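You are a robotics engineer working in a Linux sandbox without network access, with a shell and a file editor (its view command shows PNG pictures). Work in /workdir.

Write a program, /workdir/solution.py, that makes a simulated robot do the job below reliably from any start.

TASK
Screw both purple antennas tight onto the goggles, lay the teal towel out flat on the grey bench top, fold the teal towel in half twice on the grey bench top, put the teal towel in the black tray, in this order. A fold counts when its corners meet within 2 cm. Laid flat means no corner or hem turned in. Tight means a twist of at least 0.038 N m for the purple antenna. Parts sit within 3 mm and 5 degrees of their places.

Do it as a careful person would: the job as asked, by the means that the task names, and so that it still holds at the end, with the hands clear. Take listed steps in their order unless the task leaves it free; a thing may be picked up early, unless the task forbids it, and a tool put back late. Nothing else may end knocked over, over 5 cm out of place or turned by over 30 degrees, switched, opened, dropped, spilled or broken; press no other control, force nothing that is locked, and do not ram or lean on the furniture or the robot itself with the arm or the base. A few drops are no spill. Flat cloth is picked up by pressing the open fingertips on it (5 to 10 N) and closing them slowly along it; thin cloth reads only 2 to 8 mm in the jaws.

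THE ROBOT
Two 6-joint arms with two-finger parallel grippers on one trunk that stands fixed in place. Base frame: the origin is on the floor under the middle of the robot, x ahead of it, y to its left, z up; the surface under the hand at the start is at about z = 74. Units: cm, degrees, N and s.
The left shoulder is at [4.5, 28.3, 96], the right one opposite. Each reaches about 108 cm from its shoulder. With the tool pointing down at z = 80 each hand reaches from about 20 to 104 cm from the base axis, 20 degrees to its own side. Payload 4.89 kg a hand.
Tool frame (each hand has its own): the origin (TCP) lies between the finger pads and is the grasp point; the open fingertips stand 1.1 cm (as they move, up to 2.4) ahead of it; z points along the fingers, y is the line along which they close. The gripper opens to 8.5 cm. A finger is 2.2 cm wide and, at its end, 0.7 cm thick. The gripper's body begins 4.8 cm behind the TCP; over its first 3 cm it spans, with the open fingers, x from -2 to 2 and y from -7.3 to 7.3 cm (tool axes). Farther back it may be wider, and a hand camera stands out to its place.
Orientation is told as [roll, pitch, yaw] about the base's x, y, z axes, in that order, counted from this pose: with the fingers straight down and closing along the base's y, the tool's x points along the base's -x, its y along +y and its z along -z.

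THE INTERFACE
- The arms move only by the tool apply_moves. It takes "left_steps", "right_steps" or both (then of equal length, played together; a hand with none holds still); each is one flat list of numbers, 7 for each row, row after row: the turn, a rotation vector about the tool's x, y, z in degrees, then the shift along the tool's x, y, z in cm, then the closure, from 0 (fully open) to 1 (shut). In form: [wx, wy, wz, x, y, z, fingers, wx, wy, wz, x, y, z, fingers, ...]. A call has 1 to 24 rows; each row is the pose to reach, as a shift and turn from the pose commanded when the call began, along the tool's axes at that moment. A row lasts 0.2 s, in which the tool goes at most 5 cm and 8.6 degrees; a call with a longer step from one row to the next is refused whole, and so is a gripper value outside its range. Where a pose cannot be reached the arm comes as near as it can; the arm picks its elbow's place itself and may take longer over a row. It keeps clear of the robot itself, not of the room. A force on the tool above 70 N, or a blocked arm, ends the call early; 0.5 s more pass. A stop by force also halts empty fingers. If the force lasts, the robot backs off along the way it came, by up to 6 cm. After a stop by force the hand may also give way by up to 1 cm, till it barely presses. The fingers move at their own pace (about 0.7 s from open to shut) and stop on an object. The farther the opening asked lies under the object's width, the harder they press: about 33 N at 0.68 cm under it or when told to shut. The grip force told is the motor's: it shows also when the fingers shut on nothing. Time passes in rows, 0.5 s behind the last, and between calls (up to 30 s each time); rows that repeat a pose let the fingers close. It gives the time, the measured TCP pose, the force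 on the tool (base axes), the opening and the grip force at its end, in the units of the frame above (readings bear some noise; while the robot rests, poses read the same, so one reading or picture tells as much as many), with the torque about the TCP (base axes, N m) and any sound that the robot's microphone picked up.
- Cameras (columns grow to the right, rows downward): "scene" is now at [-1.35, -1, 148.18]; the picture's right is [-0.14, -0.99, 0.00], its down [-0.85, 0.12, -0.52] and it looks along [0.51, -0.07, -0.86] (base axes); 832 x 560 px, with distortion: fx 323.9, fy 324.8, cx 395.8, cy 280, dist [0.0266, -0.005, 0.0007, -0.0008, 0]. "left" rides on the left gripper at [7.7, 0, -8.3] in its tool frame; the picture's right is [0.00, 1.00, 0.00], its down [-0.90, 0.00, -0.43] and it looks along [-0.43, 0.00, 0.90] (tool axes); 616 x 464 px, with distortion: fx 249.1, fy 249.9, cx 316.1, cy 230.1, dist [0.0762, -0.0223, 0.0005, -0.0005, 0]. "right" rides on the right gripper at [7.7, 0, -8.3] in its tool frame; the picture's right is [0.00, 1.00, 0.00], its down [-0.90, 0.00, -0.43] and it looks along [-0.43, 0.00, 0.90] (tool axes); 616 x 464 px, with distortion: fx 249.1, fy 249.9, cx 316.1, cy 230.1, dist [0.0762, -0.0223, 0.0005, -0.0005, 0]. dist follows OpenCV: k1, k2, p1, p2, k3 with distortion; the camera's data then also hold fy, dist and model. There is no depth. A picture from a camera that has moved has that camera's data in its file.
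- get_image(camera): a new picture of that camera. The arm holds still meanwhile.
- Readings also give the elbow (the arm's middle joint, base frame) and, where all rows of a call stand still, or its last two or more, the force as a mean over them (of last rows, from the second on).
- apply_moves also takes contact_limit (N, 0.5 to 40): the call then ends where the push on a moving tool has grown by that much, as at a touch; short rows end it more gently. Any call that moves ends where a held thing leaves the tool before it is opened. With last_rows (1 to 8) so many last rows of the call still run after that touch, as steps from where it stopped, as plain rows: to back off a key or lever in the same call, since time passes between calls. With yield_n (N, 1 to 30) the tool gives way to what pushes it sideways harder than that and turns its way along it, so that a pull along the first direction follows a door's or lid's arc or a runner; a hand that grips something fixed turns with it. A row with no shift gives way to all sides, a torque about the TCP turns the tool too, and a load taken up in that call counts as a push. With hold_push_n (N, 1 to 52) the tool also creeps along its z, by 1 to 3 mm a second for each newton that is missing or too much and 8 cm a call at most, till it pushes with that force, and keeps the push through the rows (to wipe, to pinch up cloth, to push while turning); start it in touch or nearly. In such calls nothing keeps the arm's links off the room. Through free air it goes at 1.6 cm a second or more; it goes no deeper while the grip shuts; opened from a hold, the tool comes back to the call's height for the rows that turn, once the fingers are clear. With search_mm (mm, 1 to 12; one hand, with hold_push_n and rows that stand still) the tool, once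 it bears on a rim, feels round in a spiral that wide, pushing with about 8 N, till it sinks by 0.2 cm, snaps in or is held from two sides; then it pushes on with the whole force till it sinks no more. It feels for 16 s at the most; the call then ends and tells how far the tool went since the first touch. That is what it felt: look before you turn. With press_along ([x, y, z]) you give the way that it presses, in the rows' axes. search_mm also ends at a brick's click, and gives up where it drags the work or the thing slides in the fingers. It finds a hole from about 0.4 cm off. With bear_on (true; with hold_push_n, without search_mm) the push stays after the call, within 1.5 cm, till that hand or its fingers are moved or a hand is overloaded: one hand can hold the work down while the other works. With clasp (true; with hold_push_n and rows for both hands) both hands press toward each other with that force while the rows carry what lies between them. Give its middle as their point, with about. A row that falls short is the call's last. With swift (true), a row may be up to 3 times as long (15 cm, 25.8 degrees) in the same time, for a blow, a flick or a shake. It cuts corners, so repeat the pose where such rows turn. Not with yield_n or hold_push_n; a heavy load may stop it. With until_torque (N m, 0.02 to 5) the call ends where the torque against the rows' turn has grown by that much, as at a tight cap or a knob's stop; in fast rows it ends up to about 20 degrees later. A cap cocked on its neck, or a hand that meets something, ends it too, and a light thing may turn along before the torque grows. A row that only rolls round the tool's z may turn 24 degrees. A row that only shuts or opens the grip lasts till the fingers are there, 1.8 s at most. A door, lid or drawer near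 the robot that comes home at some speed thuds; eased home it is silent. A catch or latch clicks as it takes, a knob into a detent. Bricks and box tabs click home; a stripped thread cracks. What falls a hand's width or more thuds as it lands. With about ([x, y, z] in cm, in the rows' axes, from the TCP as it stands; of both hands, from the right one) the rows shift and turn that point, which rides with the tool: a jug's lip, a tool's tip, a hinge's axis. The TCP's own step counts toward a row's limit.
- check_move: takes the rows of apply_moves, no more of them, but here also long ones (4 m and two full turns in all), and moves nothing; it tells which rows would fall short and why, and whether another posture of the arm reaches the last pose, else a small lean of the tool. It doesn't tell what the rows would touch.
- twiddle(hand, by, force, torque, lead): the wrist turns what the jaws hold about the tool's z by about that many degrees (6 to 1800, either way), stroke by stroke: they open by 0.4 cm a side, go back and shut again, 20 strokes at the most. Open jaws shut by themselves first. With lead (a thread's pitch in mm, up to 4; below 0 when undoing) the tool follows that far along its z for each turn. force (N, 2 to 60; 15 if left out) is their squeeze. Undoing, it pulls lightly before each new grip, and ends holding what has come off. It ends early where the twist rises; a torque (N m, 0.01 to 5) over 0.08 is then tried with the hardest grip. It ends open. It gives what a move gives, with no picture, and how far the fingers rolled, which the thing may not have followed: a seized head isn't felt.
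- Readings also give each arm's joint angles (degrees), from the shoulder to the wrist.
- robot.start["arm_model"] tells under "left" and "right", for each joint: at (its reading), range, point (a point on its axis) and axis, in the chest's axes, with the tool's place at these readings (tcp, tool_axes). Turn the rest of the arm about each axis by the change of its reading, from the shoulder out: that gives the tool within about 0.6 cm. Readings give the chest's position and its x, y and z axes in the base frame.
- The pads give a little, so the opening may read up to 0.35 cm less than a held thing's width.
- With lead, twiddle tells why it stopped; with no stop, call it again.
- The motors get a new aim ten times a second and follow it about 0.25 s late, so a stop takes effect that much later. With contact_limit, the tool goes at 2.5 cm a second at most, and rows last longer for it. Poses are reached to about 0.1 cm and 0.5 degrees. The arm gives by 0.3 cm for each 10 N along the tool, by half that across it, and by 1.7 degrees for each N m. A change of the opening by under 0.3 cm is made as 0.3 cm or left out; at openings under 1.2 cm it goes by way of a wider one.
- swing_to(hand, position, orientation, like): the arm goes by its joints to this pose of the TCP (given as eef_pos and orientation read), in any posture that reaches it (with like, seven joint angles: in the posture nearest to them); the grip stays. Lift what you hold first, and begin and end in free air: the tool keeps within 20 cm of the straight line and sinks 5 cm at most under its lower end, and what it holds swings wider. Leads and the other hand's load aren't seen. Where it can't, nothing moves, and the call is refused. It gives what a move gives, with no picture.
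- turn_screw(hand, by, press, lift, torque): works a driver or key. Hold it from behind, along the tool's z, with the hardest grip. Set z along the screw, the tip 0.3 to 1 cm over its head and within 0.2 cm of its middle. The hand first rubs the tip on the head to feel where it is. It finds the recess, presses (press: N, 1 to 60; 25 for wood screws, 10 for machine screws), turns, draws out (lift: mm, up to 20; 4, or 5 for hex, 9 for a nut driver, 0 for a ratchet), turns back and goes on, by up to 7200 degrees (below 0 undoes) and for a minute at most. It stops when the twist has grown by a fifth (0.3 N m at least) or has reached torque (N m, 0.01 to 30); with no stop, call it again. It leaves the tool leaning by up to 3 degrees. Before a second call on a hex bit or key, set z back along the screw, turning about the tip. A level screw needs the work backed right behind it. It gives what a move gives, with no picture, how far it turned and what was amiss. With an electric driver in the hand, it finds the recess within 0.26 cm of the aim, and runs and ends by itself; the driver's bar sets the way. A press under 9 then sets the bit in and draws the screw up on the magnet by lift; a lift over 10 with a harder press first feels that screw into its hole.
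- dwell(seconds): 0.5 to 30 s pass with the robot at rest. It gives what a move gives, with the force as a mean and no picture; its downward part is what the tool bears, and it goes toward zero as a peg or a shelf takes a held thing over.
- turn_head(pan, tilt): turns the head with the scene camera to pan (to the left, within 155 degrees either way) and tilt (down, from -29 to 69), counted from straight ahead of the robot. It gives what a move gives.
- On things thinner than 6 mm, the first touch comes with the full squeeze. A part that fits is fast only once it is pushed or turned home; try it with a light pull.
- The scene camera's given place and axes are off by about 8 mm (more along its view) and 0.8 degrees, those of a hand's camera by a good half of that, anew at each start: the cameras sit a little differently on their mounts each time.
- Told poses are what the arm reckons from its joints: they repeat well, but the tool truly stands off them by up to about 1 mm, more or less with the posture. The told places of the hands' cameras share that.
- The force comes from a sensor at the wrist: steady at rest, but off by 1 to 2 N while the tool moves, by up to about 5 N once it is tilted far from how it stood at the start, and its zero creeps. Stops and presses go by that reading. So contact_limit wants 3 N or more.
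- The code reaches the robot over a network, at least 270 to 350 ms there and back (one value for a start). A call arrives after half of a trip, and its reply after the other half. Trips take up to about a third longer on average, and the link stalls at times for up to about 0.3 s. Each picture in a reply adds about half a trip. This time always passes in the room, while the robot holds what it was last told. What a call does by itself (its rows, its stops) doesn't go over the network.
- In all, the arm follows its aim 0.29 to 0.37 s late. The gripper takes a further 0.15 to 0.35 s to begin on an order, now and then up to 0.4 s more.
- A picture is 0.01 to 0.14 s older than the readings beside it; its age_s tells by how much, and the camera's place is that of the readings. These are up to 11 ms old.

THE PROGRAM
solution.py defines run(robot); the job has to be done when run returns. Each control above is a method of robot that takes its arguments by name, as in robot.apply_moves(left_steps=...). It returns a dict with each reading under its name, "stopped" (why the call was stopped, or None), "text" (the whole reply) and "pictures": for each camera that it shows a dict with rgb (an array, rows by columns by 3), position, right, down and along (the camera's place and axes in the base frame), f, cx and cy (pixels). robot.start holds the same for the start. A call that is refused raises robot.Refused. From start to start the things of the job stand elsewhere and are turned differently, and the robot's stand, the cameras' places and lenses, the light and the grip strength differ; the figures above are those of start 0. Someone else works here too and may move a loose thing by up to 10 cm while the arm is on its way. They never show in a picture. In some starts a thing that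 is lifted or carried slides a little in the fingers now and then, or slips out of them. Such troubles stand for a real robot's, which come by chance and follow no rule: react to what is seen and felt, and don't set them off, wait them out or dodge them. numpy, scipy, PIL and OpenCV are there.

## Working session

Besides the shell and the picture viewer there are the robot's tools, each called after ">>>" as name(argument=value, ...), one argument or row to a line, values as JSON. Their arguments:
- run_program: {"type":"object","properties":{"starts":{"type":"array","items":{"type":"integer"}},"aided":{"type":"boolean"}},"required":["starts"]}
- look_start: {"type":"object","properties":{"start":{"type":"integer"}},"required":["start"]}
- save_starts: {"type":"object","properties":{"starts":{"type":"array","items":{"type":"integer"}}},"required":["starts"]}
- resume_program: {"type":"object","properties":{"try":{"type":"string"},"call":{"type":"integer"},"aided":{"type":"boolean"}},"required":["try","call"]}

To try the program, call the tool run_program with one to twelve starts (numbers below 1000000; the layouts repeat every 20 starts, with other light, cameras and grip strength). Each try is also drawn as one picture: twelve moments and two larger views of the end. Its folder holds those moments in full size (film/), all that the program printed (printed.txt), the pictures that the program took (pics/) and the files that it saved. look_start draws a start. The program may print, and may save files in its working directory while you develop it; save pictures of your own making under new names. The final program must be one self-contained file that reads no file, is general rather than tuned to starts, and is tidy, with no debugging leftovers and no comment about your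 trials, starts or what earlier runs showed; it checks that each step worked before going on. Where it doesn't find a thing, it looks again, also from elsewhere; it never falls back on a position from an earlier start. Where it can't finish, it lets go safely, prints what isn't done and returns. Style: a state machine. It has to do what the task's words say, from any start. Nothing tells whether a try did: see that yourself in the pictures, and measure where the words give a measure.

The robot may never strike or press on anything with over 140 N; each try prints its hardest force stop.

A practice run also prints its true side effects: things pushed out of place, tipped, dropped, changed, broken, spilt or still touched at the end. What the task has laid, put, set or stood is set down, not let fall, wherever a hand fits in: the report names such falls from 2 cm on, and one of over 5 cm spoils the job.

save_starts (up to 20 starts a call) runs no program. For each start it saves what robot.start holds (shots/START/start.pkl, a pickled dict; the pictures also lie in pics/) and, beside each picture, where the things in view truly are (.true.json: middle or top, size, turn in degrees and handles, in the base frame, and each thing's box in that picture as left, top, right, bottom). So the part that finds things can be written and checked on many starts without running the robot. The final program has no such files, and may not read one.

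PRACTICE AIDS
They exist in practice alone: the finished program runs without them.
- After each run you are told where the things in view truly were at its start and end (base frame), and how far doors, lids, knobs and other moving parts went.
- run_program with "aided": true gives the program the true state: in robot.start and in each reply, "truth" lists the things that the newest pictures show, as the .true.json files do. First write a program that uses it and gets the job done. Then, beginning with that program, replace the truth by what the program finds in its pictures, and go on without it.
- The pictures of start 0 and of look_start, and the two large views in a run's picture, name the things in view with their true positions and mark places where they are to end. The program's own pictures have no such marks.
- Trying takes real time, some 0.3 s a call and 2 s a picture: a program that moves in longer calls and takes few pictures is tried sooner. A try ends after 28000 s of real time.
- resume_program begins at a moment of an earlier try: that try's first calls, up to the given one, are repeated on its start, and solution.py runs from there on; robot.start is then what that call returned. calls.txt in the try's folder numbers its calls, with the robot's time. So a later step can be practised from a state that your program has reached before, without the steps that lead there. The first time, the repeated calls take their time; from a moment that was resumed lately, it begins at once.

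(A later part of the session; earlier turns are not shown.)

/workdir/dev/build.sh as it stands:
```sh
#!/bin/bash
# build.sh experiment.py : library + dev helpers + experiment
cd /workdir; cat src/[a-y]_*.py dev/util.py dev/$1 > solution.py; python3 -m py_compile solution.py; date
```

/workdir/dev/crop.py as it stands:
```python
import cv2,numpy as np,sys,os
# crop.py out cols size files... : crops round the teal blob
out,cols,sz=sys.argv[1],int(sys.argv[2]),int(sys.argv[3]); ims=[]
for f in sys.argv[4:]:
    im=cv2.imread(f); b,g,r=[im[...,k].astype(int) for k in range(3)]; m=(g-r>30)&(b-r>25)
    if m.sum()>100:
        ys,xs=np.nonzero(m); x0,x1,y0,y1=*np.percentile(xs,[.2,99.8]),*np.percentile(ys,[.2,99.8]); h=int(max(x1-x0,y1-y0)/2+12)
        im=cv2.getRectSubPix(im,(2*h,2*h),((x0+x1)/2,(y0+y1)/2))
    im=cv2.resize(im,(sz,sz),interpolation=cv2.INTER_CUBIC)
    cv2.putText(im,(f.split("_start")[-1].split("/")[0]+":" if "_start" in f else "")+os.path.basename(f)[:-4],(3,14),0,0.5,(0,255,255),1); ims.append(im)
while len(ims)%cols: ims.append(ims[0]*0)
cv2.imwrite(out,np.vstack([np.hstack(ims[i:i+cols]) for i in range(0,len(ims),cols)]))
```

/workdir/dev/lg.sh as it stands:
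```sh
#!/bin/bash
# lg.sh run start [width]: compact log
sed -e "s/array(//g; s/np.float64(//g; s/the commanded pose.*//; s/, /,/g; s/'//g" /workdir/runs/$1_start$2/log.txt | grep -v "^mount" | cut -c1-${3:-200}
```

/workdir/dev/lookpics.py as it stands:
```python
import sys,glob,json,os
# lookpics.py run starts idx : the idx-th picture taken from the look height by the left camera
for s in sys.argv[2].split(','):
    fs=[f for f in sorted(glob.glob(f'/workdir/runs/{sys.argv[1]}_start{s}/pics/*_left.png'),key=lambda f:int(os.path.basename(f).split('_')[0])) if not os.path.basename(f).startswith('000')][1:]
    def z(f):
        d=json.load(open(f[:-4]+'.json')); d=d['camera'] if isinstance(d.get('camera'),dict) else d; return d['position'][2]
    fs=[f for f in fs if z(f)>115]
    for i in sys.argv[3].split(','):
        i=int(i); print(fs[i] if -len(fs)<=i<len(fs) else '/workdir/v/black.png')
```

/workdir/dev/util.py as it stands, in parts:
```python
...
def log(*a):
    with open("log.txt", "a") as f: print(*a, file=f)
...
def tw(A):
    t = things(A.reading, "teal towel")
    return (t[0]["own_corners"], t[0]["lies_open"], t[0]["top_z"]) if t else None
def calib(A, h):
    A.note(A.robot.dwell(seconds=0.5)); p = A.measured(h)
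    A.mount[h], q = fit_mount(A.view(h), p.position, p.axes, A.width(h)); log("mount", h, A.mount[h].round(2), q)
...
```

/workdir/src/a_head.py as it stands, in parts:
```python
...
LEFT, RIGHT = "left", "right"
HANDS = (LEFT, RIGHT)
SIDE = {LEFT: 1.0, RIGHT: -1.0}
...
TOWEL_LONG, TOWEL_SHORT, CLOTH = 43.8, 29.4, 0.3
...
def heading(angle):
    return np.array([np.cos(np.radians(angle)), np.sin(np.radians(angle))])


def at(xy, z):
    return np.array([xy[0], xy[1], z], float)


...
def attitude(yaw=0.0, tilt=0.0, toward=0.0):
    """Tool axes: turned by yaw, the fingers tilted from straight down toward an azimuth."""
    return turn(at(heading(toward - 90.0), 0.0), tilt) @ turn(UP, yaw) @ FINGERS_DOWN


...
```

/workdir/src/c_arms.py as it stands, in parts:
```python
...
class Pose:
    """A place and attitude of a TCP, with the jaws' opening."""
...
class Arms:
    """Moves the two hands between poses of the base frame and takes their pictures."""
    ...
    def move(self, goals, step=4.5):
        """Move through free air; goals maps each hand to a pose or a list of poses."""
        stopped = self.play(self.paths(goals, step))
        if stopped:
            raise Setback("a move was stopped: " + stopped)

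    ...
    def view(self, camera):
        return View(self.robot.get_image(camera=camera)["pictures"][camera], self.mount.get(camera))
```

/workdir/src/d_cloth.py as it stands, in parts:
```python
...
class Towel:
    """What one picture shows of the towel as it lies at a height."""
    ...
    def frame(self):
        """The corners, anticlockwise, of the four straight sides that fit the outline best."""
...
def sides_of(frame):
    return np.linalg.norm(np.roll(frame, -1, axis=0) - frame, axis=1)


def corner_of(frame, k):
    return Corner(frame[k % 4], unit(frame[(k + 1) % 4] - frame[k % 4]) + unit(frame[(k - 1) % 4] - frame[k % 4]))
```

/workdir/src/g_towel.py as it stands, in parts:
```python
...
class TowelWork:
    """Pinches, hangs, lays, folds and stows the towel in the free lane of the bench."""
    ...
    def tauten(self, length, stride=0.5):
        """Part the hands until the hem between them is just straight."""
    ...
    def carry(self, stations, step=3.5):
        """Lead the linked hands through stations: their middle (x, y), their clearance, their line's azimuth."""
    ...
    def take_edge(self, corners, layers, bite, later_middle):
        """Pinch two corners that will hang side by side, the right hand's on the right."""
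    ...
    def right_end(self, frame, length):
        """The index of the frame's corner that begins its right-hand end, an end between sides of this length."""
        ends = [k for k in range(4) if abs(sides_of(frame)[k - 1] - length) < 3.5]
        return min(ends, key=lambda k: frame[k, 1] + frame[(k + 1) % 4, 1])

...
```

>>> run_program(
  starts=[0,1,2,4,6,7,8,9,12,14,17,19],
  aided=true,
)

```text
start 0: the program ran to its end; ended at 239 s after 113 calls; force stops 0; side effects: none; picture: runs/016_start0/film.png
truly, at the start (base frame, cm): video goggles middle [31.5, -10.3, 76.6], turned 123.0 degrees; purple antenna middle [56.8, -22.8, 74.8], turned 45.0 degrees; purple antenna middle [51.7, -28.4, 74.8], turned 152.0 degrees; teal towel middle [47.5, 4.2, 76.1], its own corners [[45.8, 6.1, 74.3], [38.9, -5.5, 74.7], [64.9, 5.4, 74.3], [40.1, 15.3, 75.2]], 32% lying open; grey bench top top [54.9, 26.0, 74.0], turned -90.0 degrees; black tray top [38.9, -41.8, 74.4], turned -90.0 degrees; antenna holder middle [48.9, -19.0, 74.9], turned -90.0 degrees; black tray middle [38.9, -41.8, 75.7], turned -90.0 degrees
truly, at the end (base frame, cm): video goggles middle [31.5, -10.3, 76.6], turned 123.0 degrees; purple antenna middle [56.8, -22.8, 74.8], turned 45.0 degrees; purple antenna middle [51.7, -28.5, 74.8], turned 152.0 degrees; teal towel middle [37.0, -39.9, 76.6], its own corners [[51.8, -48.0, 77.0], [40.5, -36.9, 74.7], [36.4, -41.8, 74.7], [51.1, -48.8, 74.7]], 28% lying open; grey bench top top [54.9, 26.0, 74.0], turned -90.0 degrees; black tray top [38.9, -41.8, 74.4], turned -90.0 degrees; black tray middle [38.9, -41.8, 75.7], turned -90.0 degrees; antenna holder middle [48.9, -19.0, 74.9], turned -90.0 degrees
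done 8

start 1: the program ran to its end; ended at 160 s after 73 calls; force stops 1, the hardest at 70 N; side effects: none; picture: runs/016_start1/film.png
truly, at the start (base frame, cm): video goggles middle [41.7, -35.2, 76.6], turned 88.0 degrees; purple antenna middle [50.4, -43.4, 74.8], turned 168.0 degrees; purple antenna middle [33.3, -27.5, 74.8], turned -95.0 degrees; teal towel middle [51.1, -10.5, 76.5], its own corners [[49.5, -8.0, 74.3], [43.7, -19.6, 74.9], [57.8, -6.9, 74.3], [43.0, 0.7, 74.3]], 24% lying open; grey bench top top [59.9, 11.0, 74.0], turned -90.0 degrees; black tray top [43.9, -56.8, 74.4], turned -90.0 degrees; antenna holder middle [53.9, -34.0, 74.9], turned -90.0 degrees; black tray middle [43.9, -56.8, 75.7], turned -90.0 degrees
truly, at the end (base frame, cm): video goggles middle [41.7, -35.2, 76.6], turned 88.0 degrees; purple antenna middle [33.3, -27.5, 74.8], turned -95.0 degrees; teal towel middle [52.3, 5.6, 74.4], its own corners [[67.7, 26.2, 76.5], [42.0, 25.2, 74.3], [37.4, -15.9, 74.3], [66.7, -15.7, 74.3]], 94% lying open; grey bench top top [59.9, 11.0, 74.0], turned -90.0 degrees; black tray top [43.9, -56.8, 74.4], turned -90.0 degrees; antenna holder middle [53.9, -34.0, 74.9], turned -90.0 degrees; black tray middle [43.9, -56.8, 75.7], turned -90.0 degrees
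setback 0 a corner of the towel is not where it wa

start 2: the program ran to its end; ended at 261 s after 116 calls; force stops 0; side effects: none; picture: runs/016_start2/film.png
truly, at the start (base frame, cm): video goggles middle [49.7, -9.7, 76.6], turned -178.0 degrees; purple antenna middle [64.6, -17.9, 74.8], turned 125.0 degrees; purple antenna middle [64.9, -11.2, 75.5], turned -130.0 degrees; teal towel middle [53.7, 11.9, 76.6], its own corners [[51.4, 15.5, 74.3], [46.9, 2.2, 74.9], [61.7, 16.2, 74.9], [45.5, 23.1, 74.3]], 24% lying open; grey bench top top [69.9, 31.0, 74.0], turned -90.0 degrees; black tray top [53.9, -36.8, 74.4], turned -90.0 degrees; black tray middle [53.9, -36.8, 75.7], turned -90.0 degrees; antenna holder middle [62.3, -10.2, 74.9], turned -90.0 degrees
truly, at the end (base frame, cm): video goggles middle [49.7, -9.7, 76.6], turned -178.0 degrees; purple antenna middle [64.6, -17.9, 74.8], turned 125.0 degrees; purple antenna middle [64.9, -11.2, 75.5], turned -130.0 degrees; teal towel middle [46.5, -30.5, 76.0], its own corners [[38.1, -8.5, 75.4], [50.3, -24.0, 76.8], [64.9, -45.2, 76.5], [52.1, -31.7, 74.7]], 42% lying open; grey bench top top [69.9, 31.0, 74.0], turned -90.0 degrees; black tray top [53.9, -36.8, 74.4], turned -90.0 degrees; black tray middle [53.9, -36.8, 75.7], turned -90.0 degrees; antenna holder middle [62.3, -10.2, 74.9], turned -90.0 degrees
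done 4

start 4: the program ran to its end; ended at 254 s after 115 calls; force stops 0; side effects: none; picture: runs/016_start4/film.png
truly, at the start (base frame, cm): video goggles middle [49.9, -23.1, 76.6], turned -72.0 degrees; purple antenna middle [71.1, -24.3, 74.8], turned -41.0 degrees; purple antenna middle [69.8, -29.9, 74.8], turned -108.0 degrees; teal towel middle [56.0, -4.2, 76.3], its own corners [[54.9, -2.5, 74.3], [50.1, -14.2, 74.3], [65.8, 0.5, 74.3], [46.8, 5.4, 74.3]], 26% lying open; grey bench top top [69.9, 16.0, 74.0], turned -90.0 degrees; black tray top [53.9, -51.8, 74.4], turned -90.0 degrees; black tray middle [53.9, -51.8, 75.7], turned -90.0 degrees; antenna holder middle [63.9, -29.0, 74.9], turned -90.0 degrees
truly, at the end (base frame, cm): video goggles middle [49.9, -23.1, 76.6], turned -72.0 degrees; purple antenna middle [71.1, -24.3, 74.8], turned -41.0 degrees; purple antenna middle [69.8, -29.9, 74.8], turned -108.0 degrees; teal towel middle [53.4, -50.5, 76.5], its own corners [[65.3, -58.5, 74.7], [64.0, -60.3, 75.1], [56.6, -45.9, 74.8], [63.3, -58.2, 75.4]], 26% lying open; grey bench top top [69.9, 16.0, 74.0], turned -90.0 degrees; black tray top [53.9, -51.8, 74.4], turned -90.0 degrees; black tray middle [53.9, -51.8, 75.7], turned -90.0 degrees; antenna holder middle [63.9, -29.0, 74.9], turned -90.0 degrees; folded orange t-shirt middle [54.4, 78.2, 77.1], turned -89.0 degrees; folded orange t-shirt middle [55.2, 78.7, 75.0], turned -91.0 degrees
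done 4

start 6: the program ran to its end; ended at 155 s after 74 calls; force stops 0; side effects: none; picture: runs/016_start6/film.png
truly, at the start (base frame, cm): video goggles middle [35.1, -13.2, 76.6], turned -1.0 degrees; purple antenna middle [56.4, -17.9, 74.8], turned -121.0 degrees; purple antenna middle [54.5, -13.9, 74.8], turned -132.0 degrees; teal towel middle [47.1, 2.4, 76.3], its own corners [[46.2, 4.3, 74.3], [39.3, -5.7, 74.6], [57.4, -4.8, 77.1], [40.4, 15.1, 74.3]], 24% lying open; grey bench top top [54.9, 26.0, 74.0], turned -90.0 degrees; black tray top [38.9, -41.8, 74.4], turned -90.0 degrees; antenna holder middle [48.9, -19.0, 74.9], turned -90.0 degrees; black tray middle [38.9, -41.8, 75.7], turned -90.0 degrees
truly, at the end (base frame, cm): video goggles middle [35.1, -13.2, 76.6], turned -1.0 degrees; purple antenna middle [56.4, -17.9, 74.8], turned -121.0 degrees; purple antenna middle [54.5, -13.9, 74.8], turned -132.0 degrees; teal towel middle [52.2, 25.0, 74.4], its own corners [[68.4, 45.0, 75.7], [42.2, 44.6, 74.3], [37.4, 3.9, 74.5], [66.6, 3.8, 74.3]], 95% lying open; grey bench top top [54.9, 26.0, 74.0], turned -90.0 degrees; black tray top [38.9, -41.8, 74.4], turned -90.0 degrees; antenna holder middle [48.9, -19.0, 74.9], turned -90.0 degrees; folded orange t-shirt middle [40.2, 88.7, 75.0], turned -91.0 degrees
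setback 0 a corner of the towel is not where it wa

start 7: the program ran to its end; ended at 255 s after 117 calls; force stops 0; side effects: none; picture: runs/016_start7/film.png
truly, at the start (base frame, cm): video goggles middle [40.3, -16.4, 76.6], turned -66.0 degrees; purple antenna middle [61.2, -15.4, 74.8], turned -148.0 degrees; purple antenna middle [63.6, -30.1, 74.8], turned 36.0 degrees; teal towel middle [56.4, -2.0, 76.4], its own corners [[54.9, 0.9, 74.3], [48.9, -10.9, 75.0], [63.9, -0.2, 74.3], [48.6, 9.6, 74.3]], 24% lying open; grey bench top top [64.9, 21.0, 74.0], turned -90.0 degrees; black tray top [48.9, -46.8, 74.4], turned -90.0 degrees; antenna holder middle [58.9, -24.0, 74.9], turned -90.0 degrees; black tray middle [48.9, -46.8, 75.7], turned -90.0 degrees
truly, at the end (base frame, cm): video goggles middle [40.3, -16.4, 76.6], turned -66.0 degrees; purple antenna middle [61.2, -15.4, 74.8], turned -148.0 degrees; purple antenna middle [63.6, -30.1, 74.8], turned 36.0 degrees; teal towel middle [51.1, -45.9, 76.6], its own corners [[58.8, -55.8, 75.9], [58.9, -54.1, 76.0], [59.0, -54.0, 75.1], [57.4, -54.1, 77.7]], 21% lying open; grey bench top top [64.9, 21.0, 74.0], turned -90.0 degrees; black tray top [48.9, -46.8, 74.4], turned -90.0 degrees; black tray middle [48.9, -46.8, 75.7], turned -90.0 degrees; antenna holder middle [58.9, -24.0, 74.9], turned -90.0 degrees; folded orange t-shirt middle [49.4, 83.2, 77.1], turned -89.0 degrees
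done 11

start 8: the program ran to its end; ended at 258 s after 117 calls; force stops 1, the hardest at 70 N; side effects: none; picture: runs/016_start8/film.png
truly, at the start (base frame, cm): video goggles middle [43.9, -14.4, 76.6], turned 91.0 degrees; purple antenna middle [68.0, -19.1, 74.8], turned -11.0 degrees; purple antenna middle [59.5, -23.6, 75.4], turned 4.0 degrees; teal towel middle [51.7, 3.7, 76.6], its own corners [[50.4, 6.2, 74.3], [44.9, -5.7, 74.4], [57.4, -6.0, 78.8], [44.0, 16.4, 74.3]], 24% lying open; grey bench top top [64.9, 26.0, 74.0], turned -90.0 degrees; black tray top [48.9, -41.8, 74.4], turned -90.0 degrees; black tray middle [48.9, -41.8, 75.7], turned -90.0 degrees; antenna holder middle [60.7, -17.4, 74.9], turned -88.0 degrees
truly, at the end (base frame, cm): video goggles middle [43.9, -14.4, 76.6], turned 91.0 degrees; purple antenna middle [68.0, -19.1, 74.8], turned -11.0 degrees; purple antenna middle [59.5, -23.6, 75.4], turned 4.0 degrees; teal towel middle [50.6, -41.0, 76.1], its own corners [[59.1, -50.6, 76.0], [59.4, -49.1, 75.4], [59.0, -49.6, 74.7], [58.8, -46.7, 78.4]], 24% lying open; grey bench top top [64.9, 26.0, 74.0], turned -90.0 degrees; black tray top [48.9, -41.8, 74.4], turned -90.0 degrees; black tray middle [48.9, -41.8, 75.7], turned -90.0 degrees; antenna holder middle [60.7, -17.4, 74.9], turned -88.0 degrees
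done 7

start 9: the program ran to its end; ended at 285 s after 131 calls; force stops 0; side effects: none; picture: runs/016_start9/film.png
truly, at the start (base frame, cm): video goggles middle [41.3, -12.8, 76.6], turned 125.0 degrees; purple antenna middle [65.5, -11.7, 74.8], turned -101.0 degrees; purple antenna middle [65.2, -23.1, 74.8], turned -47.0 degrees; teal towel middle [59.8, 7.8, 76.5], its own corners [[59.6, 10.8, 74.3], [50.8, 0.2, 74.6], [67.2, 10.9, 75.0], [56.1, 22.1, 74.3]], 24% lying open; grey bench top top [64.9, 26.0, 74.0], turned -90.0 degrees; black tray top [48.9, -41.8, 74.4], turned -90.0 degrees; antenna holder middle [58.9, -19.0, 74.9], turned -90.0 degrees; black tray middle [48.9, -41.8, 75.7], turned -90.0 degrees
truly, at the end (base frame, cm): video goggles middle [41.3, -12.8, 76.6], turned 125.0 degrees; purple antenna middle [65.5, -11.7, 74.8], turned -101.0 degrees; purple antenna middle [65.2, -23.1, 74.8], turned -47.0 degrees; teal towel middle [49.5, -41.4, 76.0], its own corners [[60.0, -51.1, 75.6], [59.2, -51.0, 74.7], [57.1, -34.4, 75.5], [60.0, -50.2, 76.3]], 30% lying open; grey bench top top [64.9, 26.0, 74.0], turned -90.0 degrees; black tray top [48.9, -41.8, 74.4], turned -90.0 degrees; black tray middle [48.9, -41.8, 75.7], turned -90.0 degrees; antenna holder middle [58.9, -19.0, 74.9], turned -90.0 degrees
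done 9

start 12: the program ran to its end; ended at 120 s after 61 calls; force stops 0; side effects: none; picture: runs/016_start12/film.png
truly, at the start (base frame, cm): video goggles middle [30.9, -9.5, 76.6], turned 79.0 degrees; purple antenna middle [51.4, -3.9, 74.8], turned 28.0 degrees; purple antenna middle [52.3, -22.7, 74.8], turned -109.0 degrees; teal towel middle [51.4, 15.7, 76.4], its own corners [[50.3, 19.3, 74.3], [42.4, 7.8, 74.6], [59.1, 18.6, 75.6], [47.8, 30.5, 74.3]], 26% lying open; grey bench top top [54.9, 31.0, 74.0], turned -90.0 degrees; black tray top [38.9, -36.8, 74.4], turned -90.0 degrees; antenna holder middle [48.9, -14.0, 74.9], turned -90.0 degrees; black tray middle [38.9, -36.8, 75.7], turned -90.0 degrees
truly, at the end (base frame, cm): video goggles middle [30.9, -9.5, 76.6], turned 79.0 degrees; purple antenna middle [51.4, -3.9, 74.8], turned 28.0 degrees; purple antenna middle [52.3, -22.7, 74.8], turned -109.0 degrees; teal towel middle [52.4, 31.2, 74.3], its own corners [[66.9, 9.6, 74.3], [37.4, 9.8, 74.3], [42.5, 51.1, 74.3], [68.7, 51.6, 74.8]], 97% lying open; grey bench top top [54.9, 31.0, 74.0], turned -90.0 degrees; black tray top [38.9, -36.8, 74.4], turned -90.0 degrees; antenna holder middle [48.9, -14.0, 74.9], turned -90.0 degrees
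setback 0 a corner of the towel is not where it wa

start 14: the program ran to its end; ended at 353 s after 159 calls; force stops 0; side effects: none; picture: runs/016_start14/film.png
truly, at the start (base frame, cm): video goggles middle [49.6, -26.7, 76.6], turned 130.0 degrees; purple antenna middle [78.3, -28.1, 74.8], turned -80.0 degrees; purple antenna middle [61.1, -37.1, 74.8], turned 40.0 degrees; teal towel middle [68.0, -9.2, 76.5], its own corners [[66.9, -6.7, 74.3], [59.9, -17.9, 74.6], [77.8, -15.8, 74.9], [61.5, 3.0, 74.3]], 26% lying open; grey bench top top [74.9, 11.0, 74.0], turned -90.0 degrees; black tray top [58.9, -56.8, 74.4], turned -90.0 degrees; antenna holder middle [68.9, -34.0, 74.9], turned -90.0 degrees; black tray middle [58.9, -56.8, 75.7], turned -90.0 degrees
truly, at the end (base frame, cm): video goggles middle [49.6, -26.7, 76.6], turned 130.0 degrees; purple antenna middle [78.3, -28.1, 74.8], turned -80.0 degrees; purple antenna middle [61.1, -37.1, 74.8], turned 40.0 degrees; teal towel middle [52.4, -49.3, 76.6], its own corners [[49.0, -31.8, 79.4], [44.5, -44.3, 74.4], [70.8, -63.0, 74.9], [53.3, -55.8, 74.7]], 40% lying open; grey bench top top [74.9, 11.0, 74.0], turned -90.0 degrees; black tray top [58.9, -56.8, 74.4], turned -90.0 degrees; black tray middle [58.9, -56.8, 75.7], turned -90.0 degrees; antenna holder middle [68.9, -34.0, 74.9], turned -90.0 degrees; folded orange t-shirt middle [59.4, 73.2, 77.1], turned -89.0 degrees; folded orange t-shirt middle [60.2, 73.7, 75.0], turned -91.0 degrees
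done 1

start 17: the program ran to its end; ended at 253 s after 116 calls; force stops 1, the hardest at 70 N; side effects: none; picture: runs/016_start17/film.png
truly, at the start (base frame, cm): video goggles middle [35.4, -25.6, 76.6], turned 1.0 degrees; purple antenna middle [46.6, -14.6, 74.8], turned 60.0 degrees; purple antenna middle [57.6, -21.0, 74.8], turned 7.0 degrees; teal towel middle [53.0, -1.1, 76.6], its own corners [[52.4, 1.2, 74.3], [44.0, -9.0, 74.7], [60.8, -0.2, 75.3], [49.3, 14.2, 74.3]], 25% lying open; grey bench top top [59.9, 21.0, 74.0], turned -90.0 degrees; black tray top [43.9, -46.8, 74.4], turned -90.0 degrees; antenna holder middle [53.9, -24.0, 74.9], turned -90.0 degrees; black tray middle [43.9, -46.8, 75.7], turned -90.0 degrees
truly, at the end (base frame, cm): video goggles middle [35.4, -25.6, 76.6], turned 1.0 degrees; purple antenna middle [44.8, -17.5, 74.8], turned -119.0 degrees; purple antenna middle [57.6, -21.0, 74.8], turned 7.0 degrees; teal towel middle [38.2, -37.0, 77.4], its own corners [[54.8, -55.1, 74.7], [35.9, -39.9, 75.1], [31.9, -14.9, 74.3], [25.5, -27.1, 78.1]], 39% lying open; grey bench top top [59.9, 21.0, 74.0], turned -90.0 degrees; black tray top [43.9, -46.8, 74.4], turned -90.0 degrees; black tray middle [43.9, -46.8, 75.7], turned -90.0 degrees; antenna holder middle [53.9, -24.0, 74.9], turned -90.0 degrees; folded orange t-shirt middle [44.3, 83.2, 77.1], turned -89.0 degrees; folded orange t-shirt middle [45.2, 83.7, 75.0], turned -91.0 degrees
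done 2

start 19: the program ran to its end; ended at 256 s after 115 calls; force stops 0; side effects: none; picture: runs/016_start19/film.png
truly, at the start (base frame, cm): video goggles middle [55.5, -4.1, 76.6], turned 6.0 degrees; purple antenna middle [47.3, -15.0, 74.8], turned -129.0 degrees; purple antenna middle [76.9, -23.5, 74.8], turned -114.0 degrees; teal towel middle [61.7, 16.2, 76.4], its own corners [[60.7, 19.0, 74.3], [54.9, 6.8, 74.7], [67.4, 7.8, 78.3], [57.8, 31.1, 74.3]], 23% lying open; grey bench top top [74.9, 31.0, 74.0], turned -90.0 degrees; black tray top [58.9, -36.8, 74.4], turned -90.0 degrees; antenna holder middle [68.9, -14.0, 74.9], turned -90.0 degrees; black tray middle [58.9, -36.8, 75.7], turned -90.0 degrees
truly, at the end (base frame, cm): video goggles middle [55.5, -4.1, 76.6], turned 6.0 degrees; purple antenna middle [47.3, -15.0, 74.8], turned -129.0 degrees; purple antenna middle [76.9, -23.5, 74.8], turned -114.0 degrees; teal towel middle [60.4, -36.4, 76.3], its own corners [[69.4, -44.6, 76.7], [70.7, -43.0, 75.1], [69.3, -43.8, 74.7], [70.3, -39.7, 76.7]], 22% lying open; grey bench top top [74.9, 31.0, 74.0], turned -90.0 degrees; black tray top [58.9, -36.8, 74.4], turned -90.0 degrees; black tray middle [58.9, -36.8, 75.7], turned -90.0 degrees; antenna holder middle [68.9, -14.0, 74.9], turned -90.0 degrees
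done 10
```

```bash
cd /workdir; for s in 0 1 2 4 6 7 8 9 12 14 17 19; do echo == $s; dev/lg.sh 016 $s 230 | grep "variant\|FOLD2\|SETBACK\|^END\|STATE [12]" ; done
```

```text
== 0
variant 8 follow 0.0 delta 0.0 drop 3.5 37.0 7.590941156007315
STATE 1 t 172 sides [21.7 30.  21.7 30.2] misfit 1.4 creased 0.1 area 650 []
FOLD2 way [0.09 1.  ] [(-1.1),1.3),74.3)),(-1.5),-1.0),75.9)),(-6.5),0.8),78.3)),(-6.5),0.6),79.2))]
STATE 2 t 201 sides [22.6 14.1 22.6 15.4] misfit 1.2 creased 27.9 area 326 []
END ([[51.8,-48.0,77.0],[40.5,-36.9,74.7],[36.4,-41.8,74.7],[51.1,-48.8,74.7]],0.28,80.7)
== 1
variant 5 follow 0.4 delta 0.0 drop 3.5 37.0 -16.605238887635778
SETBACK a corner of the towel is not where it was t 149.2 [39.18,27.58,86.98] [-0.2,0.0,-50.5] F [0.0,0.2,-0.1] w 4.96 gf 0.0  t 149.2 [35.85,-15.51,86.92] [-0.3,-0.1,43.8] F [-0.2,0.0,0.1] w 5.04 gf 0.0 
SETBACK a corner of the towel is not where it was t 159.2 [39.2,27.61,87.02] [-0.1,-0.3,-50.5] F [-0.2,0.1,-0.1] w 5.04 gf 0.1  t 159.2 [35.79,-15.5,86.92] [-0.6,0.0,43.6] F [0.2,-0.1,-0.1] w 5.04 gf 0.1 
== 2
variant 4 follow 0.0 delta 0.0 drop 2.0 39.2 6.253764637518636
STATE 1 t 189 sides [29.6 21.5 29.9 21.9] misfit 0.6 creased 0.0 area 647 []
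FOLD2 way [-0.08  1.  ] [(-0.1),-0.2),74.3)),(3.4),-0.7),74.6)),(-0.3),-0.4),74.8)),(-0.2),0.8),77.2))]
STATE 2 t 219 sides [18.9 21.9 16.3 21.6] misfit 0.8 creased 19.4 area 377 []
END ([[38.1,-8.5,75.4],[50.3,-24.0,76.8],[64.9,-45.2,76.5],[52.1,-31.7,74.7]],0.42,79.6)
== 4
variant 4 follow 0.0 delta 0.0 drop 2.0 39.2 -4.718827479165407
STATE 1 t 177 sides [22.2 29.6 21.1 29.7] misfit 0.9 creased 11.0 area 639 []
FOLD2 way [0.13 0.99] [(-0.5),0.4),74.6)),(-1.2),-0.2),75.7)),(0.4),0.7),75.8)),(-3.5),1.8),77.3))]
STATE 2 t 212 sides [21.7 15.9 20.3 16.7] misfit 0.9 creased 18.2 area 338 []
END ([[65.3,-58.5,74.7],[64.0,-60.3,75.1],[56.6,-45.9,74.8],[63.3,-58.2,75.4]],0.26,81.5)
== 6
variant 3 follow 0.4 delta 0.6 drop 2.0 37.0 2.750383780047578
SETBACK a corner of the towel is not where it was t 144.2 [39.16,47.2,87.06] [-0.3,0.1,-51.6] F [0.3,-1.2,0.6] w 5.04 gf 0.0  t 144.2 [35.74,4.63,87.14] [0.0,0.3,42.4] F [0.1,0.3,-0.4] w 5.04 gf 0.1 
SETBACK a corner of the towel is not where it was t 154.0 [39.14,47.25,87.05] [-0.4,0.0,-51.7] F [0.3,-0.2,0.9] w 5.04 gf 0.0  t 154.0 [35.72,4.68,87.07] [0.2,0.2,42.4] F [-0.3,-0.2,-1.0] w 5.04 gf 0.0 
== 7
variant 11 follow 0.4 delta 0.6 drop 3.5 37.0 1.8080408421142327
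STATE 1 t 184 sides [30.  22.  29.9 21.7] misfit 0.5 creased 0.0 area 657 []
FOLD2 way [-0.04  1.  ] [(-0.9),-0.6),74.3)),(-0.3),-0.1),74.9)),(2.1),0.8),75.1)),(0.7),0.5),76.0))]
STATE 2 t 214 sides [22.9 16.3 22.6 15.9] misfit 0.8 creased 0.0 area 364 []
END ([[58.8,-55.8,75.9],[58.9,-54.1,76.0],[59.0,-54.0,75.1],[57.4,-54.1,77.7]],0.21,79.3)
== 8
variant 7 follow 0.4 delta 0.6 drop 2.0 37.0 4.198977323974869
STATE 1 t 185 sides [29.8 21.8 29.7 21.6] misfit 0.5 creased 0.0 area 649 []
FOLD2 way [-0.01  1.  ] [(-0.8),-0.4),74.3)),(-0.4),-0.1),74.9)),(0.6),1.0),76.3)),(-2.0),1.9),77.3))]
STATE 2 t 215 sides [16.6 22.5 15.2 21.6] misfit 0.7 creased 21.5 area 348 []
END ([[59.1,-50.6,76.0],[59.4,-49.1,75.4],[59.0,-49.6,74.7],[58.8,-46.7,78.4]],0.24,79.3)
== 9
variant 9 follow 0.4 delta 0.0 drop 2.0 37.0 5.0230019402929065
SETBACK the towel is not in the fingers t 121.3 [40.4,47.6,78.92] [0.2,0.0,-49.4] F [0.3,-0.2,-0.3] w 0.44 gf 35.8  t 121.3 [38.01,6.49,78.66] [0.2,0.3,42.5] F [0.7,0.1,-1.1] w 0.00 gf 26.9 
STATE 1 t 210 sides [31.8 22.1 29.4 20.8] misfit 0.7 creased 0.0 area 658 []
FOLD2 way [-0.08  1.  ] [(-2.5),-1.0),74.3)),(-0.4),-0.7),74.8)),(0.1),-0.0),75.6)),(-0.2),0.5),77.5))]
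STATE 2 t 242 sides [16.2 22.3 15.7 22.3] misfit 0.8 creased 0.0 area 352 []
END ([[60.0,-51.1,75.6],[59.2,-51.0,74.7],[57.1,-34.4,75.5],[60.0,-50.2,76.3]],0.3,79.7)
== 12
variant 10 follow 0.0 delta 0.6 drop 2.0 37.0 9.014808320835758
SETBACK a corner of the towel is not where it was t 108.0 [39.14,52.91,87.04] [0.2,0.0,-49.2] F [-0.1,0.1,0.5] w 4.99 gf 0.1  t 108.0 [36.75,10.31,87.18] [-0.1,0.2,43.1] F [0.0,-0.3,-0.4] w 4.95 gf 0.0 
SETBACK a corner of the towel is not where it was t 118.5 [39.11,52.91,87.03] [0.0,0.2,-49.2] F [0.5,0.0,0.6] w 4.99 gf 0.0  t 118.5 [36.6,10.39,87.21] [-0.2,0.3,43.1] F [-0.1,-0.3,-0.1] w 5.03 gf 0.1 
== 14
variant 1 follow 0.4 delta 0.0 drop 2.0 44.2 -9.088335145481544
STATE 1 t 277 sides [21.9 29.9 21.2 29.2] misfit 0.7 creased 0.2 area 638 []
FOLD2 way [0.04 1.  ] [(-0.3),-0.1),74.3)),(2.8),1.3),74.3)),(-0.4),-0.5),74.8)),(-0.6),2.7),76.9))]
STATE 2 t 311 sides [22.  15.6 21.9 18. ] misfit 1.4 creased 23.6 area 364 []
END ([[49.0,-31.8,79.4],[44.5,-44.3,74.4],[70.8,-63.0,74.9],[53.3,-55.8,74.7]],0.4,82.2)
== 17
variant 2 follow 0.0 delta 0.6 drop 3.5 37.0 -8.517119191866037
STATE 1 t 175 sides [21.6 29.6 21.6 30.2] misfit 0.9 creased 0.0 area 646 []
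FOLD2 way [0.05 1.  ] [(-1.2),-1.0),74.3)),(-0.5),-0.3),74.6)),(3.1),1.3),75.2)),(1.3),1.1),76.9))]
STATE 2 t 212 sides [23.  16.6 21.6 16.9] misfit 1.1 creased 1.9 area 369 []
END ([[54.8,-55.1,74.7],[35.9,-39.9,75.1],[31.9,-14.9,74.3],[25.5,-27.1,78.1]],0.39,81.0)
== 19
variant 10 follow 0.0 delta 0.6 drop 2.0 44.2 11.882746604620156
STATE 1 t 181 sides [21.7 29.7 21.5 29.6] misfit 0.6 creased 0.0 area 645 []
FOLD2 way [0.01 1.  ] [(-1.1),-0.2),74.3)),(-1.0),-0.6),75.0)),(-3.0),1.1),76.3)),(-0.7),0.9),76.7))]
STATE 2 t 212 sides [16.2 21.4 15.5 22.5] misfit 0.7 creased 1.7 area 344 []
END ([[69.4,-44.6,76.7],[70.7,-43.0,75.1],[69.3,-43.8,74.7],[70.3,-39.7,76.7]],0.22,78.9)
```

```bash
cd /workdir; python3 dev/crop.py v/a.png 6 290 $(python3 dev/lookpics.py 016 0,2,4,7,8,9,14,17,19 -2,-1); for s in 0 2 4 7 8 9 14 17 19; do dev/lg.sh 016 $s 200 | grep -A2 "^PLACED2" | cut -c1-170 | grep -v FOLD2; done; grep -h "^PQ" runs/016_start*/log.txt | awk '$3==1 && $6>75' | sort -k16,16 -k10,10n | cut -c1-70 | column -c 200
```

```text
PLACED2 [[41.95,29.9 ,80.  ]),[61.74,27.72,79.98])] ([[40.5,35.0,76.0],[41.9,29.9,78.6],[41.8,29.8,78.1],[42.8,35.2,74.3]],0.26,80.1)
LOOK [51.7 28.7] ([[40.5,35.0,75.9],[41.5,29.9,79.2],[41.7,29.9,78.3],[42.8,35.2,74.3]],0.26,79.2)
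PLACED2 [[46.46,23.47,78.52]),[64.61,24.94,78.49])] ([[44.9,29.7,74.4],[46.4,23.4,76.3],[46.3,23.3,77.0],[44.8,29.5,75.0]],0.23,78.9)
LOOK [55.8 24.1] ([[44.9,29.7,74.3],[45.9,29.7,77.2],[44.2,33.1,74.6],[44.7,29.5,74.8]],0.3,77.9)
PLACED2 [[49.04,30.8 ,78.35]),[68.57,28.47,78.56])] ([[48.7,36.1,75.9],[49.4,31.1,77.5],[49.9,31.5,77.0],[49.3,36.8,74.9]],0.24,78.5)
LOOK [58.6 28.9] ([[48.6,36.1,75.7],[49.7,37.6,75.8],[50.3,33.6,77.3],[49.3,36.7,74.6]],0.26,78.9)
PLACED2 [[42.26,24.54,79.94]),[60.74,25.19,79.84])] ([[42.5,25.0,78.8],[41.2,30.6,75.0],[40.6,30.0,74.3],[42.8,24.9,79.2]],0.23,80.0)
LOOK [52.2 24.9] ([[41.9,33.0,75.1],[41.1,30.6,74.9],[40.6,30.0,74.3],[41.6,31.6,76.0]],0.28,77.5)
PLACED2 [[42.54,25.73,78.48]),[61.08,25.75,78.47])] ([[42.8,25.9,77.1],[41.6,31.9,75.0],[41.3,31.5,74.3],[42.7,25.9,76.8]],0.24,78.7)
LOOK [52.2 24.9] ([[42.6,32.8,76.3],[41.5,31.8,74.9],[41.2,31.4,74.3],[43.5,30.2,77.3]],0.27,79.4)
PLACED2 [[38.41,24.46,78.58]),[56.22,26.22,78.59])] ([[38.5,24.8,76.0],[36.3,30.2,74.9],[36.2,28.2,74.3],[38.0,23.9,76.0]],0.25,78.9)
LOOK [48.2 23.8] ([[36.9,30.9,75.6],[36.3,30.3,74.8],[36.2,28.2,74.3],[37.5,30.6,77.5]],0.27,78.4)
PLACED2 [[52.13,25.93,78.51]),[70.7 ,25.42,78.43])] ([[51.4,32.0,74.3],[52.9,26.6,76.8],[52.3,26.1,77.7],[51.0,32.0,74.8]],0.24,78.5)
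LOOK [61.8 25.6] ([[51.4,32.0,74.3],[54.2,31.6,76.9],[52.9,35.1,74.3],[51.0,32.0,74.8]],0.28,78.5)
PLACED2 [[41.13,27.2 ,79.87]),[59.54,27.01,79.93])] ([[41.9,27.9,78.6],[40.3,33.2,74.9],[39.6,32.5,74.3],[41.5,27.6,78.2]],0.23,80.0)
LOOK [50.6 27.3] ([[41.9,36.7,75.2],[40.3,33.1,74.6],[39.6,32.5,74.3],[41.7,34.9,76.9]],0.29,77.3)
PLACED2 [[51.89,33.72,78.49]),[71.29,33.38,78.43])] ([[52.1,33.9,76.9],[50.4,39.4,75.1],[50.8,39.3,74.3],[51.7,33.6,76.4]],0.25,78.9)
LOOK [61.8 32. ] ([[51.8,39.4,76.7],[50.3,39.1,75.0],[50.7,39.0,74.3],[52.0,37.1,76.3]],0.27,78.2)bash: column: command not found
```

View /workdir/v/a.png

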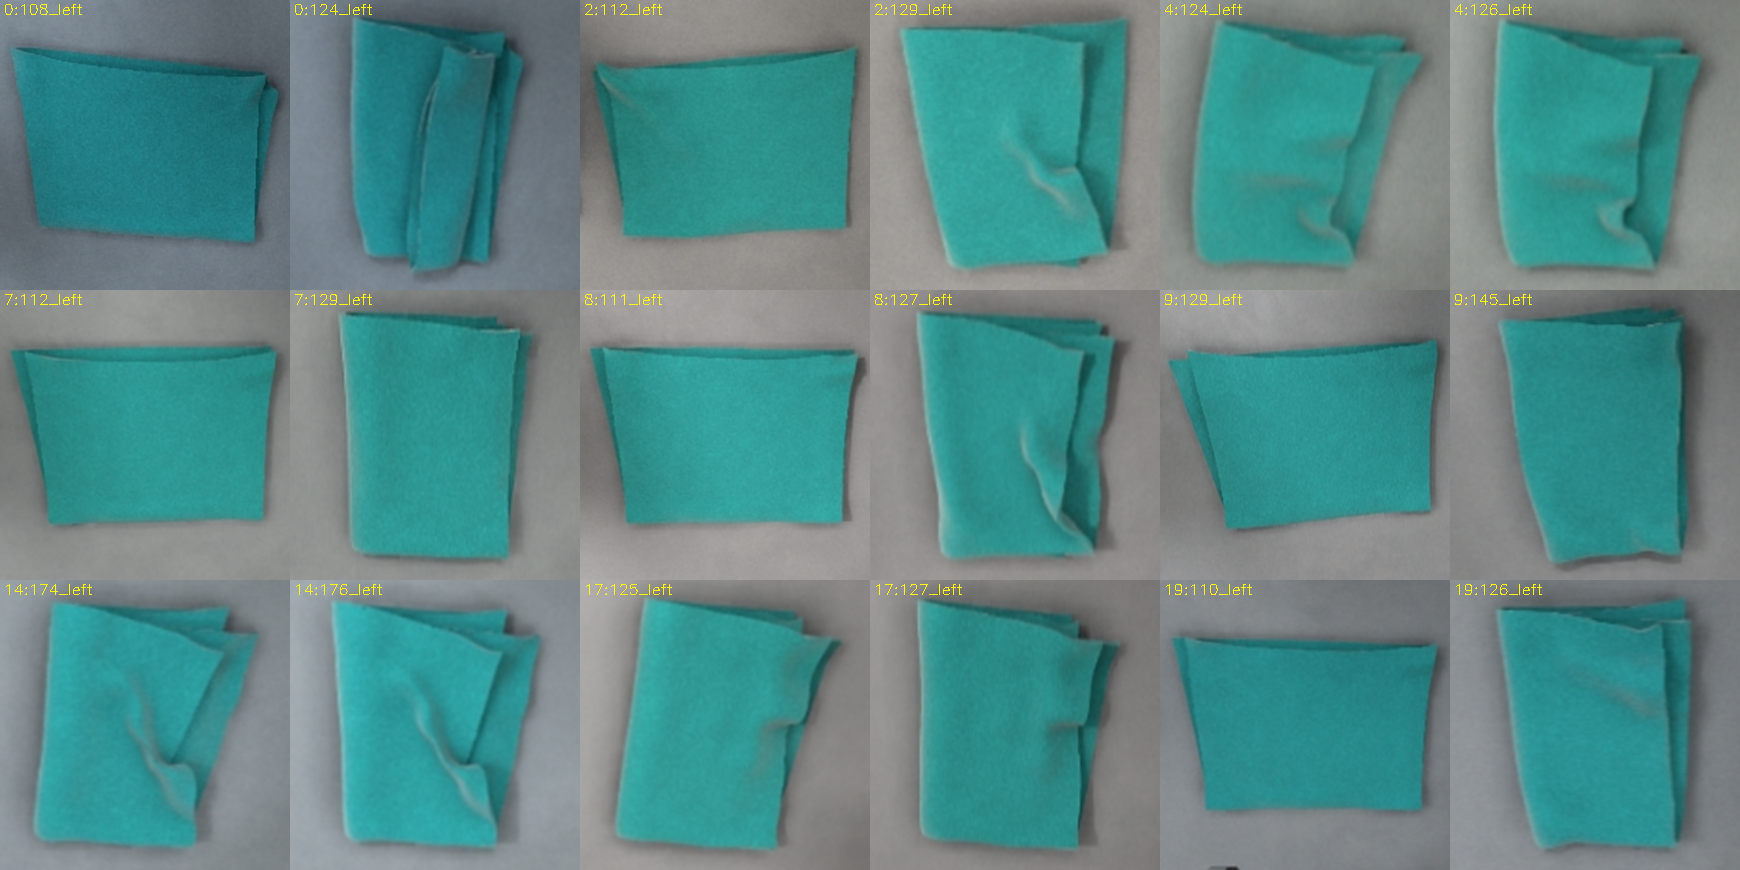

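```bash
cd /workdir; cat > dev/e15.py <<'E'
BITE, SHARP, SBITE, FOLLOW = 0.6, 0.9, 1.6, 0.0
class S: z = 74.0; parking = {LEFT: (42, 50), RIGHT: (45, -30)}; near = 37; right = 4.2
def run(robot):
    A = Arms(robot); W = TowelWork(A, S); calib(A, LEFT); calib(A, RIGHT)
    f = Towel(A.view(LEFT), 74.6).frame(); k = W.right_end(f, TOWEL_SHORT); width = sides_of(f)[k]
    start = np.array([34.0, 15.0]); ahead = np.array([1.0, 0]); length = TOWEL_SHORT
    W.take_edge({LEFT: corner_of(f, k), RIGHT: corner_of(f, k + 1)}, 2, 0.8, start)
    middle, line, _ = W.line()
    W.carry([(middle[:2] + 3 * heading(line - 90), 14.0, line), (start + 6 * ahead, length + 4, 90), (start, length + 2, 90)], step=4.5)
    W.tauten(width)
    c = np.array(tw(A)[0]); lo = np.argsort(c[:, 2]); inner, outer = lo[0], lo[1]; log("top", c[lo[2:]].tolist())
    def shear():
        c = np.array(tw(A)[0]); return "%s at %s" % ((c[outer] - c[inner]).round(1).tolist(), (c[inner] - at(start, 74.3)).round(1).tolist())
    def go(path, rl=0.0):
        A.move({h: [Pose(at(start + (x, SIDE[h] * W.span / 2), 74 + z + 0.8) + 1.6 * -attitude(0, lean * (1 if h == LEFT else rl), 180)[:, 2], attitude(90 + W.yaws[h], lean * (1 if h == LEFT else rl), 180), 0) for x, z, lean in path] for h in HANDS}, step=3.0)
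        return shear()
    for lean, land in ((75, [(10, 25), (21, 14), (23, 11)]), (75, [(10, 25), (22, 13), (30, 9)]), (50, [(10, 25), (21, 14), (23, 11)]), (90, [(10, 25), (21, 14), (23, 11)]), (75, [(4, 23), (12, 16), (18, 12)]), (75, [(16, 26), (24, 17), (26, 11)])):
        try:
            h = go([(8, 24, lean / 2), (0, 32, lean)]); a = go([(x, z, lean) for x, z in land])
            b = np.array(tw(A)[0])[inner][0] - start[0]
            m = go([(b + 14, 11.5, lean)]); e = go([(b + 8, 8.5, lean / 2), (b + 3, 4, 0)])
            log("DRAPE", lean, land[-1], "hang", h, "laid", a, "mid", m, "end", e)
        except Setback as e: log("SETBACK", lean, e)
E
dev/build.sh e15.py
```

```text
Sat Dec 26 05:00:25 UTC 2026
```

>>> resume_program(
  try="013_start8",
  call=86,
  aided=true,
)

```text
start 8: the program ran to its end; ended at 284 s after 41 calls; force stops 0; side effects: pit towel is still touched; picture: runs/017_start8/film.png
truly, at the start (base frame, cm): video goggles middle [43.9, -14.4, 76.6], turned 91.0 degrees; purple antenna middle [68.0, -19.1, 74.8], turned -11.0 degrees; purple antenna middle [59.5, -23.6, 75.4], turned 4.0 degrees; teal towel middle [51.7, 3.7, 76.6], its own corners [[50.4, 6.2, 74.3], [44.9, -5.7, 74.4], [57.4, -6.0, 78.8], [44.0, 16.4, 74.3]], 24% lying open; grey bench top top [64.9, 26.0, 74.0], turned -90.0 degrees; black tray top [48.9, -41.8, 74.4], turned -90.0 degrees; black tray middle [48.9, -41.8, 75.7], turned -90.0 degrees; antenna holder middle [60.7, -17.4, 74.9], turned -88.0 degrees
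truly, at the end (base frame, cm): video goggles middle [43.9, -14.4, 76.6], turned 91.0 degrees; purple antenna middle [68.0, -19.1, 74.8], turned -11.0 degrees; purple antenna middle [59.5, -23.6, 75.4], turned 4.0 degrees; teal towel middle [53.8, 14.7, 75.7], its own corners [[47.6, 25.1, 79.0], [45.5, 21.3, 74.3], [44.2, 24.4, 74.6], [47.4, 25.2, 78.7]], 27% lying open; grey bench top top [64.9, 26.0, 74.0], turned -90.0 degrees; antenna holder middle [60.7, -17.4, 74.9], turned -88.0 degrees
```

```bash
cd /workdir; dev/lg.sh 017 8 700; grep -h "^PQ" runs/016_start*/log.txt | awk '$3==1 && $6>75 {print $16, $4, $8, $10, $12, $14}' | sort -k1,1 -k4,4n | tr '\n' '|'
```

```text
  pressed [0.05 9.7,0.11 6.8] 202.4
  shut [-0.01 7.9,0.04 7.4] 206.3
PQ left 2 0.8 ang 90 w 0.53 along 0.2 lat 0.0 z -1.7 follow 0.0
PQ right 2 0.8 ang 90 w 0.47 along 14.7 lat 13.9 z -1.8 follow 0.0
PINCH [(left,[45.7, 4.2]),0.53),(right,[67.1, 4.2]),0.47)] t 207.7 ([[46.2,4.9,76.8],[45.3,33.4,75.0],[45.0,33.5,74.3],[46.0,4.6,76.4]],0.49,77.9)
TAUT 20.3 -> 20.7 [0.2 0.5 2.6] [0.28,0.35]
top [[34.1,25.5,105.8],[34.3,25.3,106.2]]
DRAPE 75 (23,11) hang [4.8,-0.5,-0.3] at [-6.0,8.2,3.7] laid [3.1,-1.5,0.0] at [3.5,8.2,0.0] mid [3.1,-1.5,0.0] at [3.4,8.2,0.0] end [3.1,-1.4,-0.1] at [3.4,8.1,0.1]
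DRAPE 75 (30,9) hang [2.4,-2.2,0.0] at [-3.2,9.2,3.5] laid [2.2,-1.8,0.0] at [5.8,8.3,0.0] mid [2.2,-1.8,-0.1] at [5.7,8.3,0.1] end [2.2,-1.8,-0.1] at [5.7,8.3,0.1]
DRAPE 50 (23,11) hang [2.8,-0.8,0.7] at [-4.9,7.7,3.2] laid [3.6,-1.3,0.0] at [3.4,7.6,0.0] mid [3.5,-1.3,0.0] at [3.4,7.6,0.0] end [3.6,-1.3,-0.1] at [3.3,7.6,0.1]
DRAPE 90 (23,11) hang [2.0,-3.2,-0.6] at [-3.5,9.8,4.0] laid [1.2,-3.4,-0.3] at [5.0,9.4,0.3] mid [1.2,-3.3,-0.3] at [5.0,9.3,0.3] end [1.2,-3.4,-0.3] at [5.0,9.3,0.3]
DRAPE 75 (18,12) hang [2.4,-2.7,0.0] at [-3.4,9.3,3.5] laid [2.4,-2.7,-0.1] at [-0.3,9.4,0.1] mid [2.4,-2.7,-0.1] at [-0.3,9.4,0.1] end [2.5,-2.7,-0.1] at [-0.4,9.4,0.1]
DRAPE 75 (26,11) hang [3.0,-2.5,-0.2] at [-5.5,8.8,3.7] laid [1.2,-3.1,-0.3] at [10.3,9.4,0.3] mid [1.3,-3.1,-0.3] at [10.2,9.4,0.3] end [1.3,-3.1,-0.3] at [10.2,9.4,0.3]
0.0 0.6 0.60 -0.8 0.1 -1.3|0.0 0.6 0.53 -0.7 -0.0 -1.1|0.0 0.6 0.59 -0.7 0.1 -2.3|0.0 0.6 0.37 -0.6 0.0 -1.0|0.0 0.6 0.39 -0.4 -0.1 -2.1|0.0 0.6 0.51 -0.4 0.0 -2.0|0.0 0.6 0.53 -0.4 0.1 -1.8|0.0 0.6 0.28 -0.3 -0.0 -2.1|0.0 0.6 0.28 -0.3 -0.1 -1.4|0.0 0.6 0.43 -0.3 -0.1 -1.4|0.0 0.6 0.48 -0.3 -0.0 -1.7|0.0 0.8 0.23 -0.3 -0.1 -2.1|0.0 0.8 0.28 -0.3 0.0 -2.1|0.0 0.6 0.23 -0.2 -0.0 -2.2|0.0 0.6 0.24 -0.2 -0.0 -2.2|0.0 0.6 0.25 -0.2 0.1 -2.2|0.0 0.6 0.28 -0.2 -0.0 -2.2|0.0 0.6 0.48 -0.2 -0.1 -1.5|0.0 0.8 0.48 -0.2 -0.0 -0.8|0.0 0.6 0.20 -0.1 -0.1 -1.9|0.0 0.6 0.21 -0.1 -0.1 -1.8|0.0 0.6 0.24 -0.1 -0.0 -2.1|0.0 0.6 0.25 -0.1 0.0 -2.1|0.0 0.6 0.48 -0.1 -0.1 -2.0|0.0 0.6 0.53 -0.1 0.0 -2.2|0.0 0.6 0.20 -0.0 -0.0 -1.5|0.0 0.6 0.33 -0.0 0.0 -2.2|0.4 0.6 0.48 -1.6 0.1 -1.7|0.4 0.8 0.45 -1.6 0.0 -2.2|0.4 0.6 0.47 -1.5 -0.1 1.1|0.4 0.6 0.44 -1.4 0.0 -2.4|0.4 0.8 0.52 -1.4 -0.1 -0.9|0.4 0.6 0.44 -1.1 0.1 -0.9|0.4 0.8 0.53 -1.0 -0.0 -2.2|0.4 0.8 0.84 -1.0 -0.0 -2.1|0.4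 0.6 0.39 -0.6 0.0 -2.2|0.4 0.8 0.52 -0.6 0.0 -2.3|0.4 0.6 0.44 -0.4 -0.1 -1.5|0.4 0.6 0.47 -0.4 -0.0 -1.9|0.4 0.6 0.40 -0.3 0.0 -2.1|0.4 0.6 0.27 -0.2 0.1 -2.1|0.4 0.6 0.35 -0.2 -0.0 -2.2|0.4 0.6 0.35 -0.2 0.0 -2.2|0.4 0.6 0.45 -0.2 0.0 -1.7|0.4 0.6 0.52 -0.2 -0.0 -2.3|0.4 0.8 0.48 -0.2 -0.0 -2.1|0.4 0.6 0.21 -0.1 -0.0 -1.9|0.4 0.6 0.25 -0.1 0.0 -2.2|0.4 0.6 0.25 -0.1 0.1 -2.1|0.4 0.6 0.28 -0.1 -0.0 -2.2|0.4 0.6 0.33 -0.1 -0.0 -2.2|0.4 0.6 0.33 -0.1 0.0 -2.2|0.4 0.6 0.36 -0.1 0.0 -2.1|0.4 0.6 0.45 -0.1 0.0 -2.2|0.4 0.6 0.20 0.0 0.0 -1.5|0.4 0.6 0.44 0.0 0.0 -2.2|0.4 0.6 0.44 0.6 -0.0 -0.6|0.4 0.8 0.47 0.8 0.0 -2.1|0.4 0.6 0.21 0.9 0.1 -2.0|0.4 0.6 0.00 1.4 0.9 -1.4|
```

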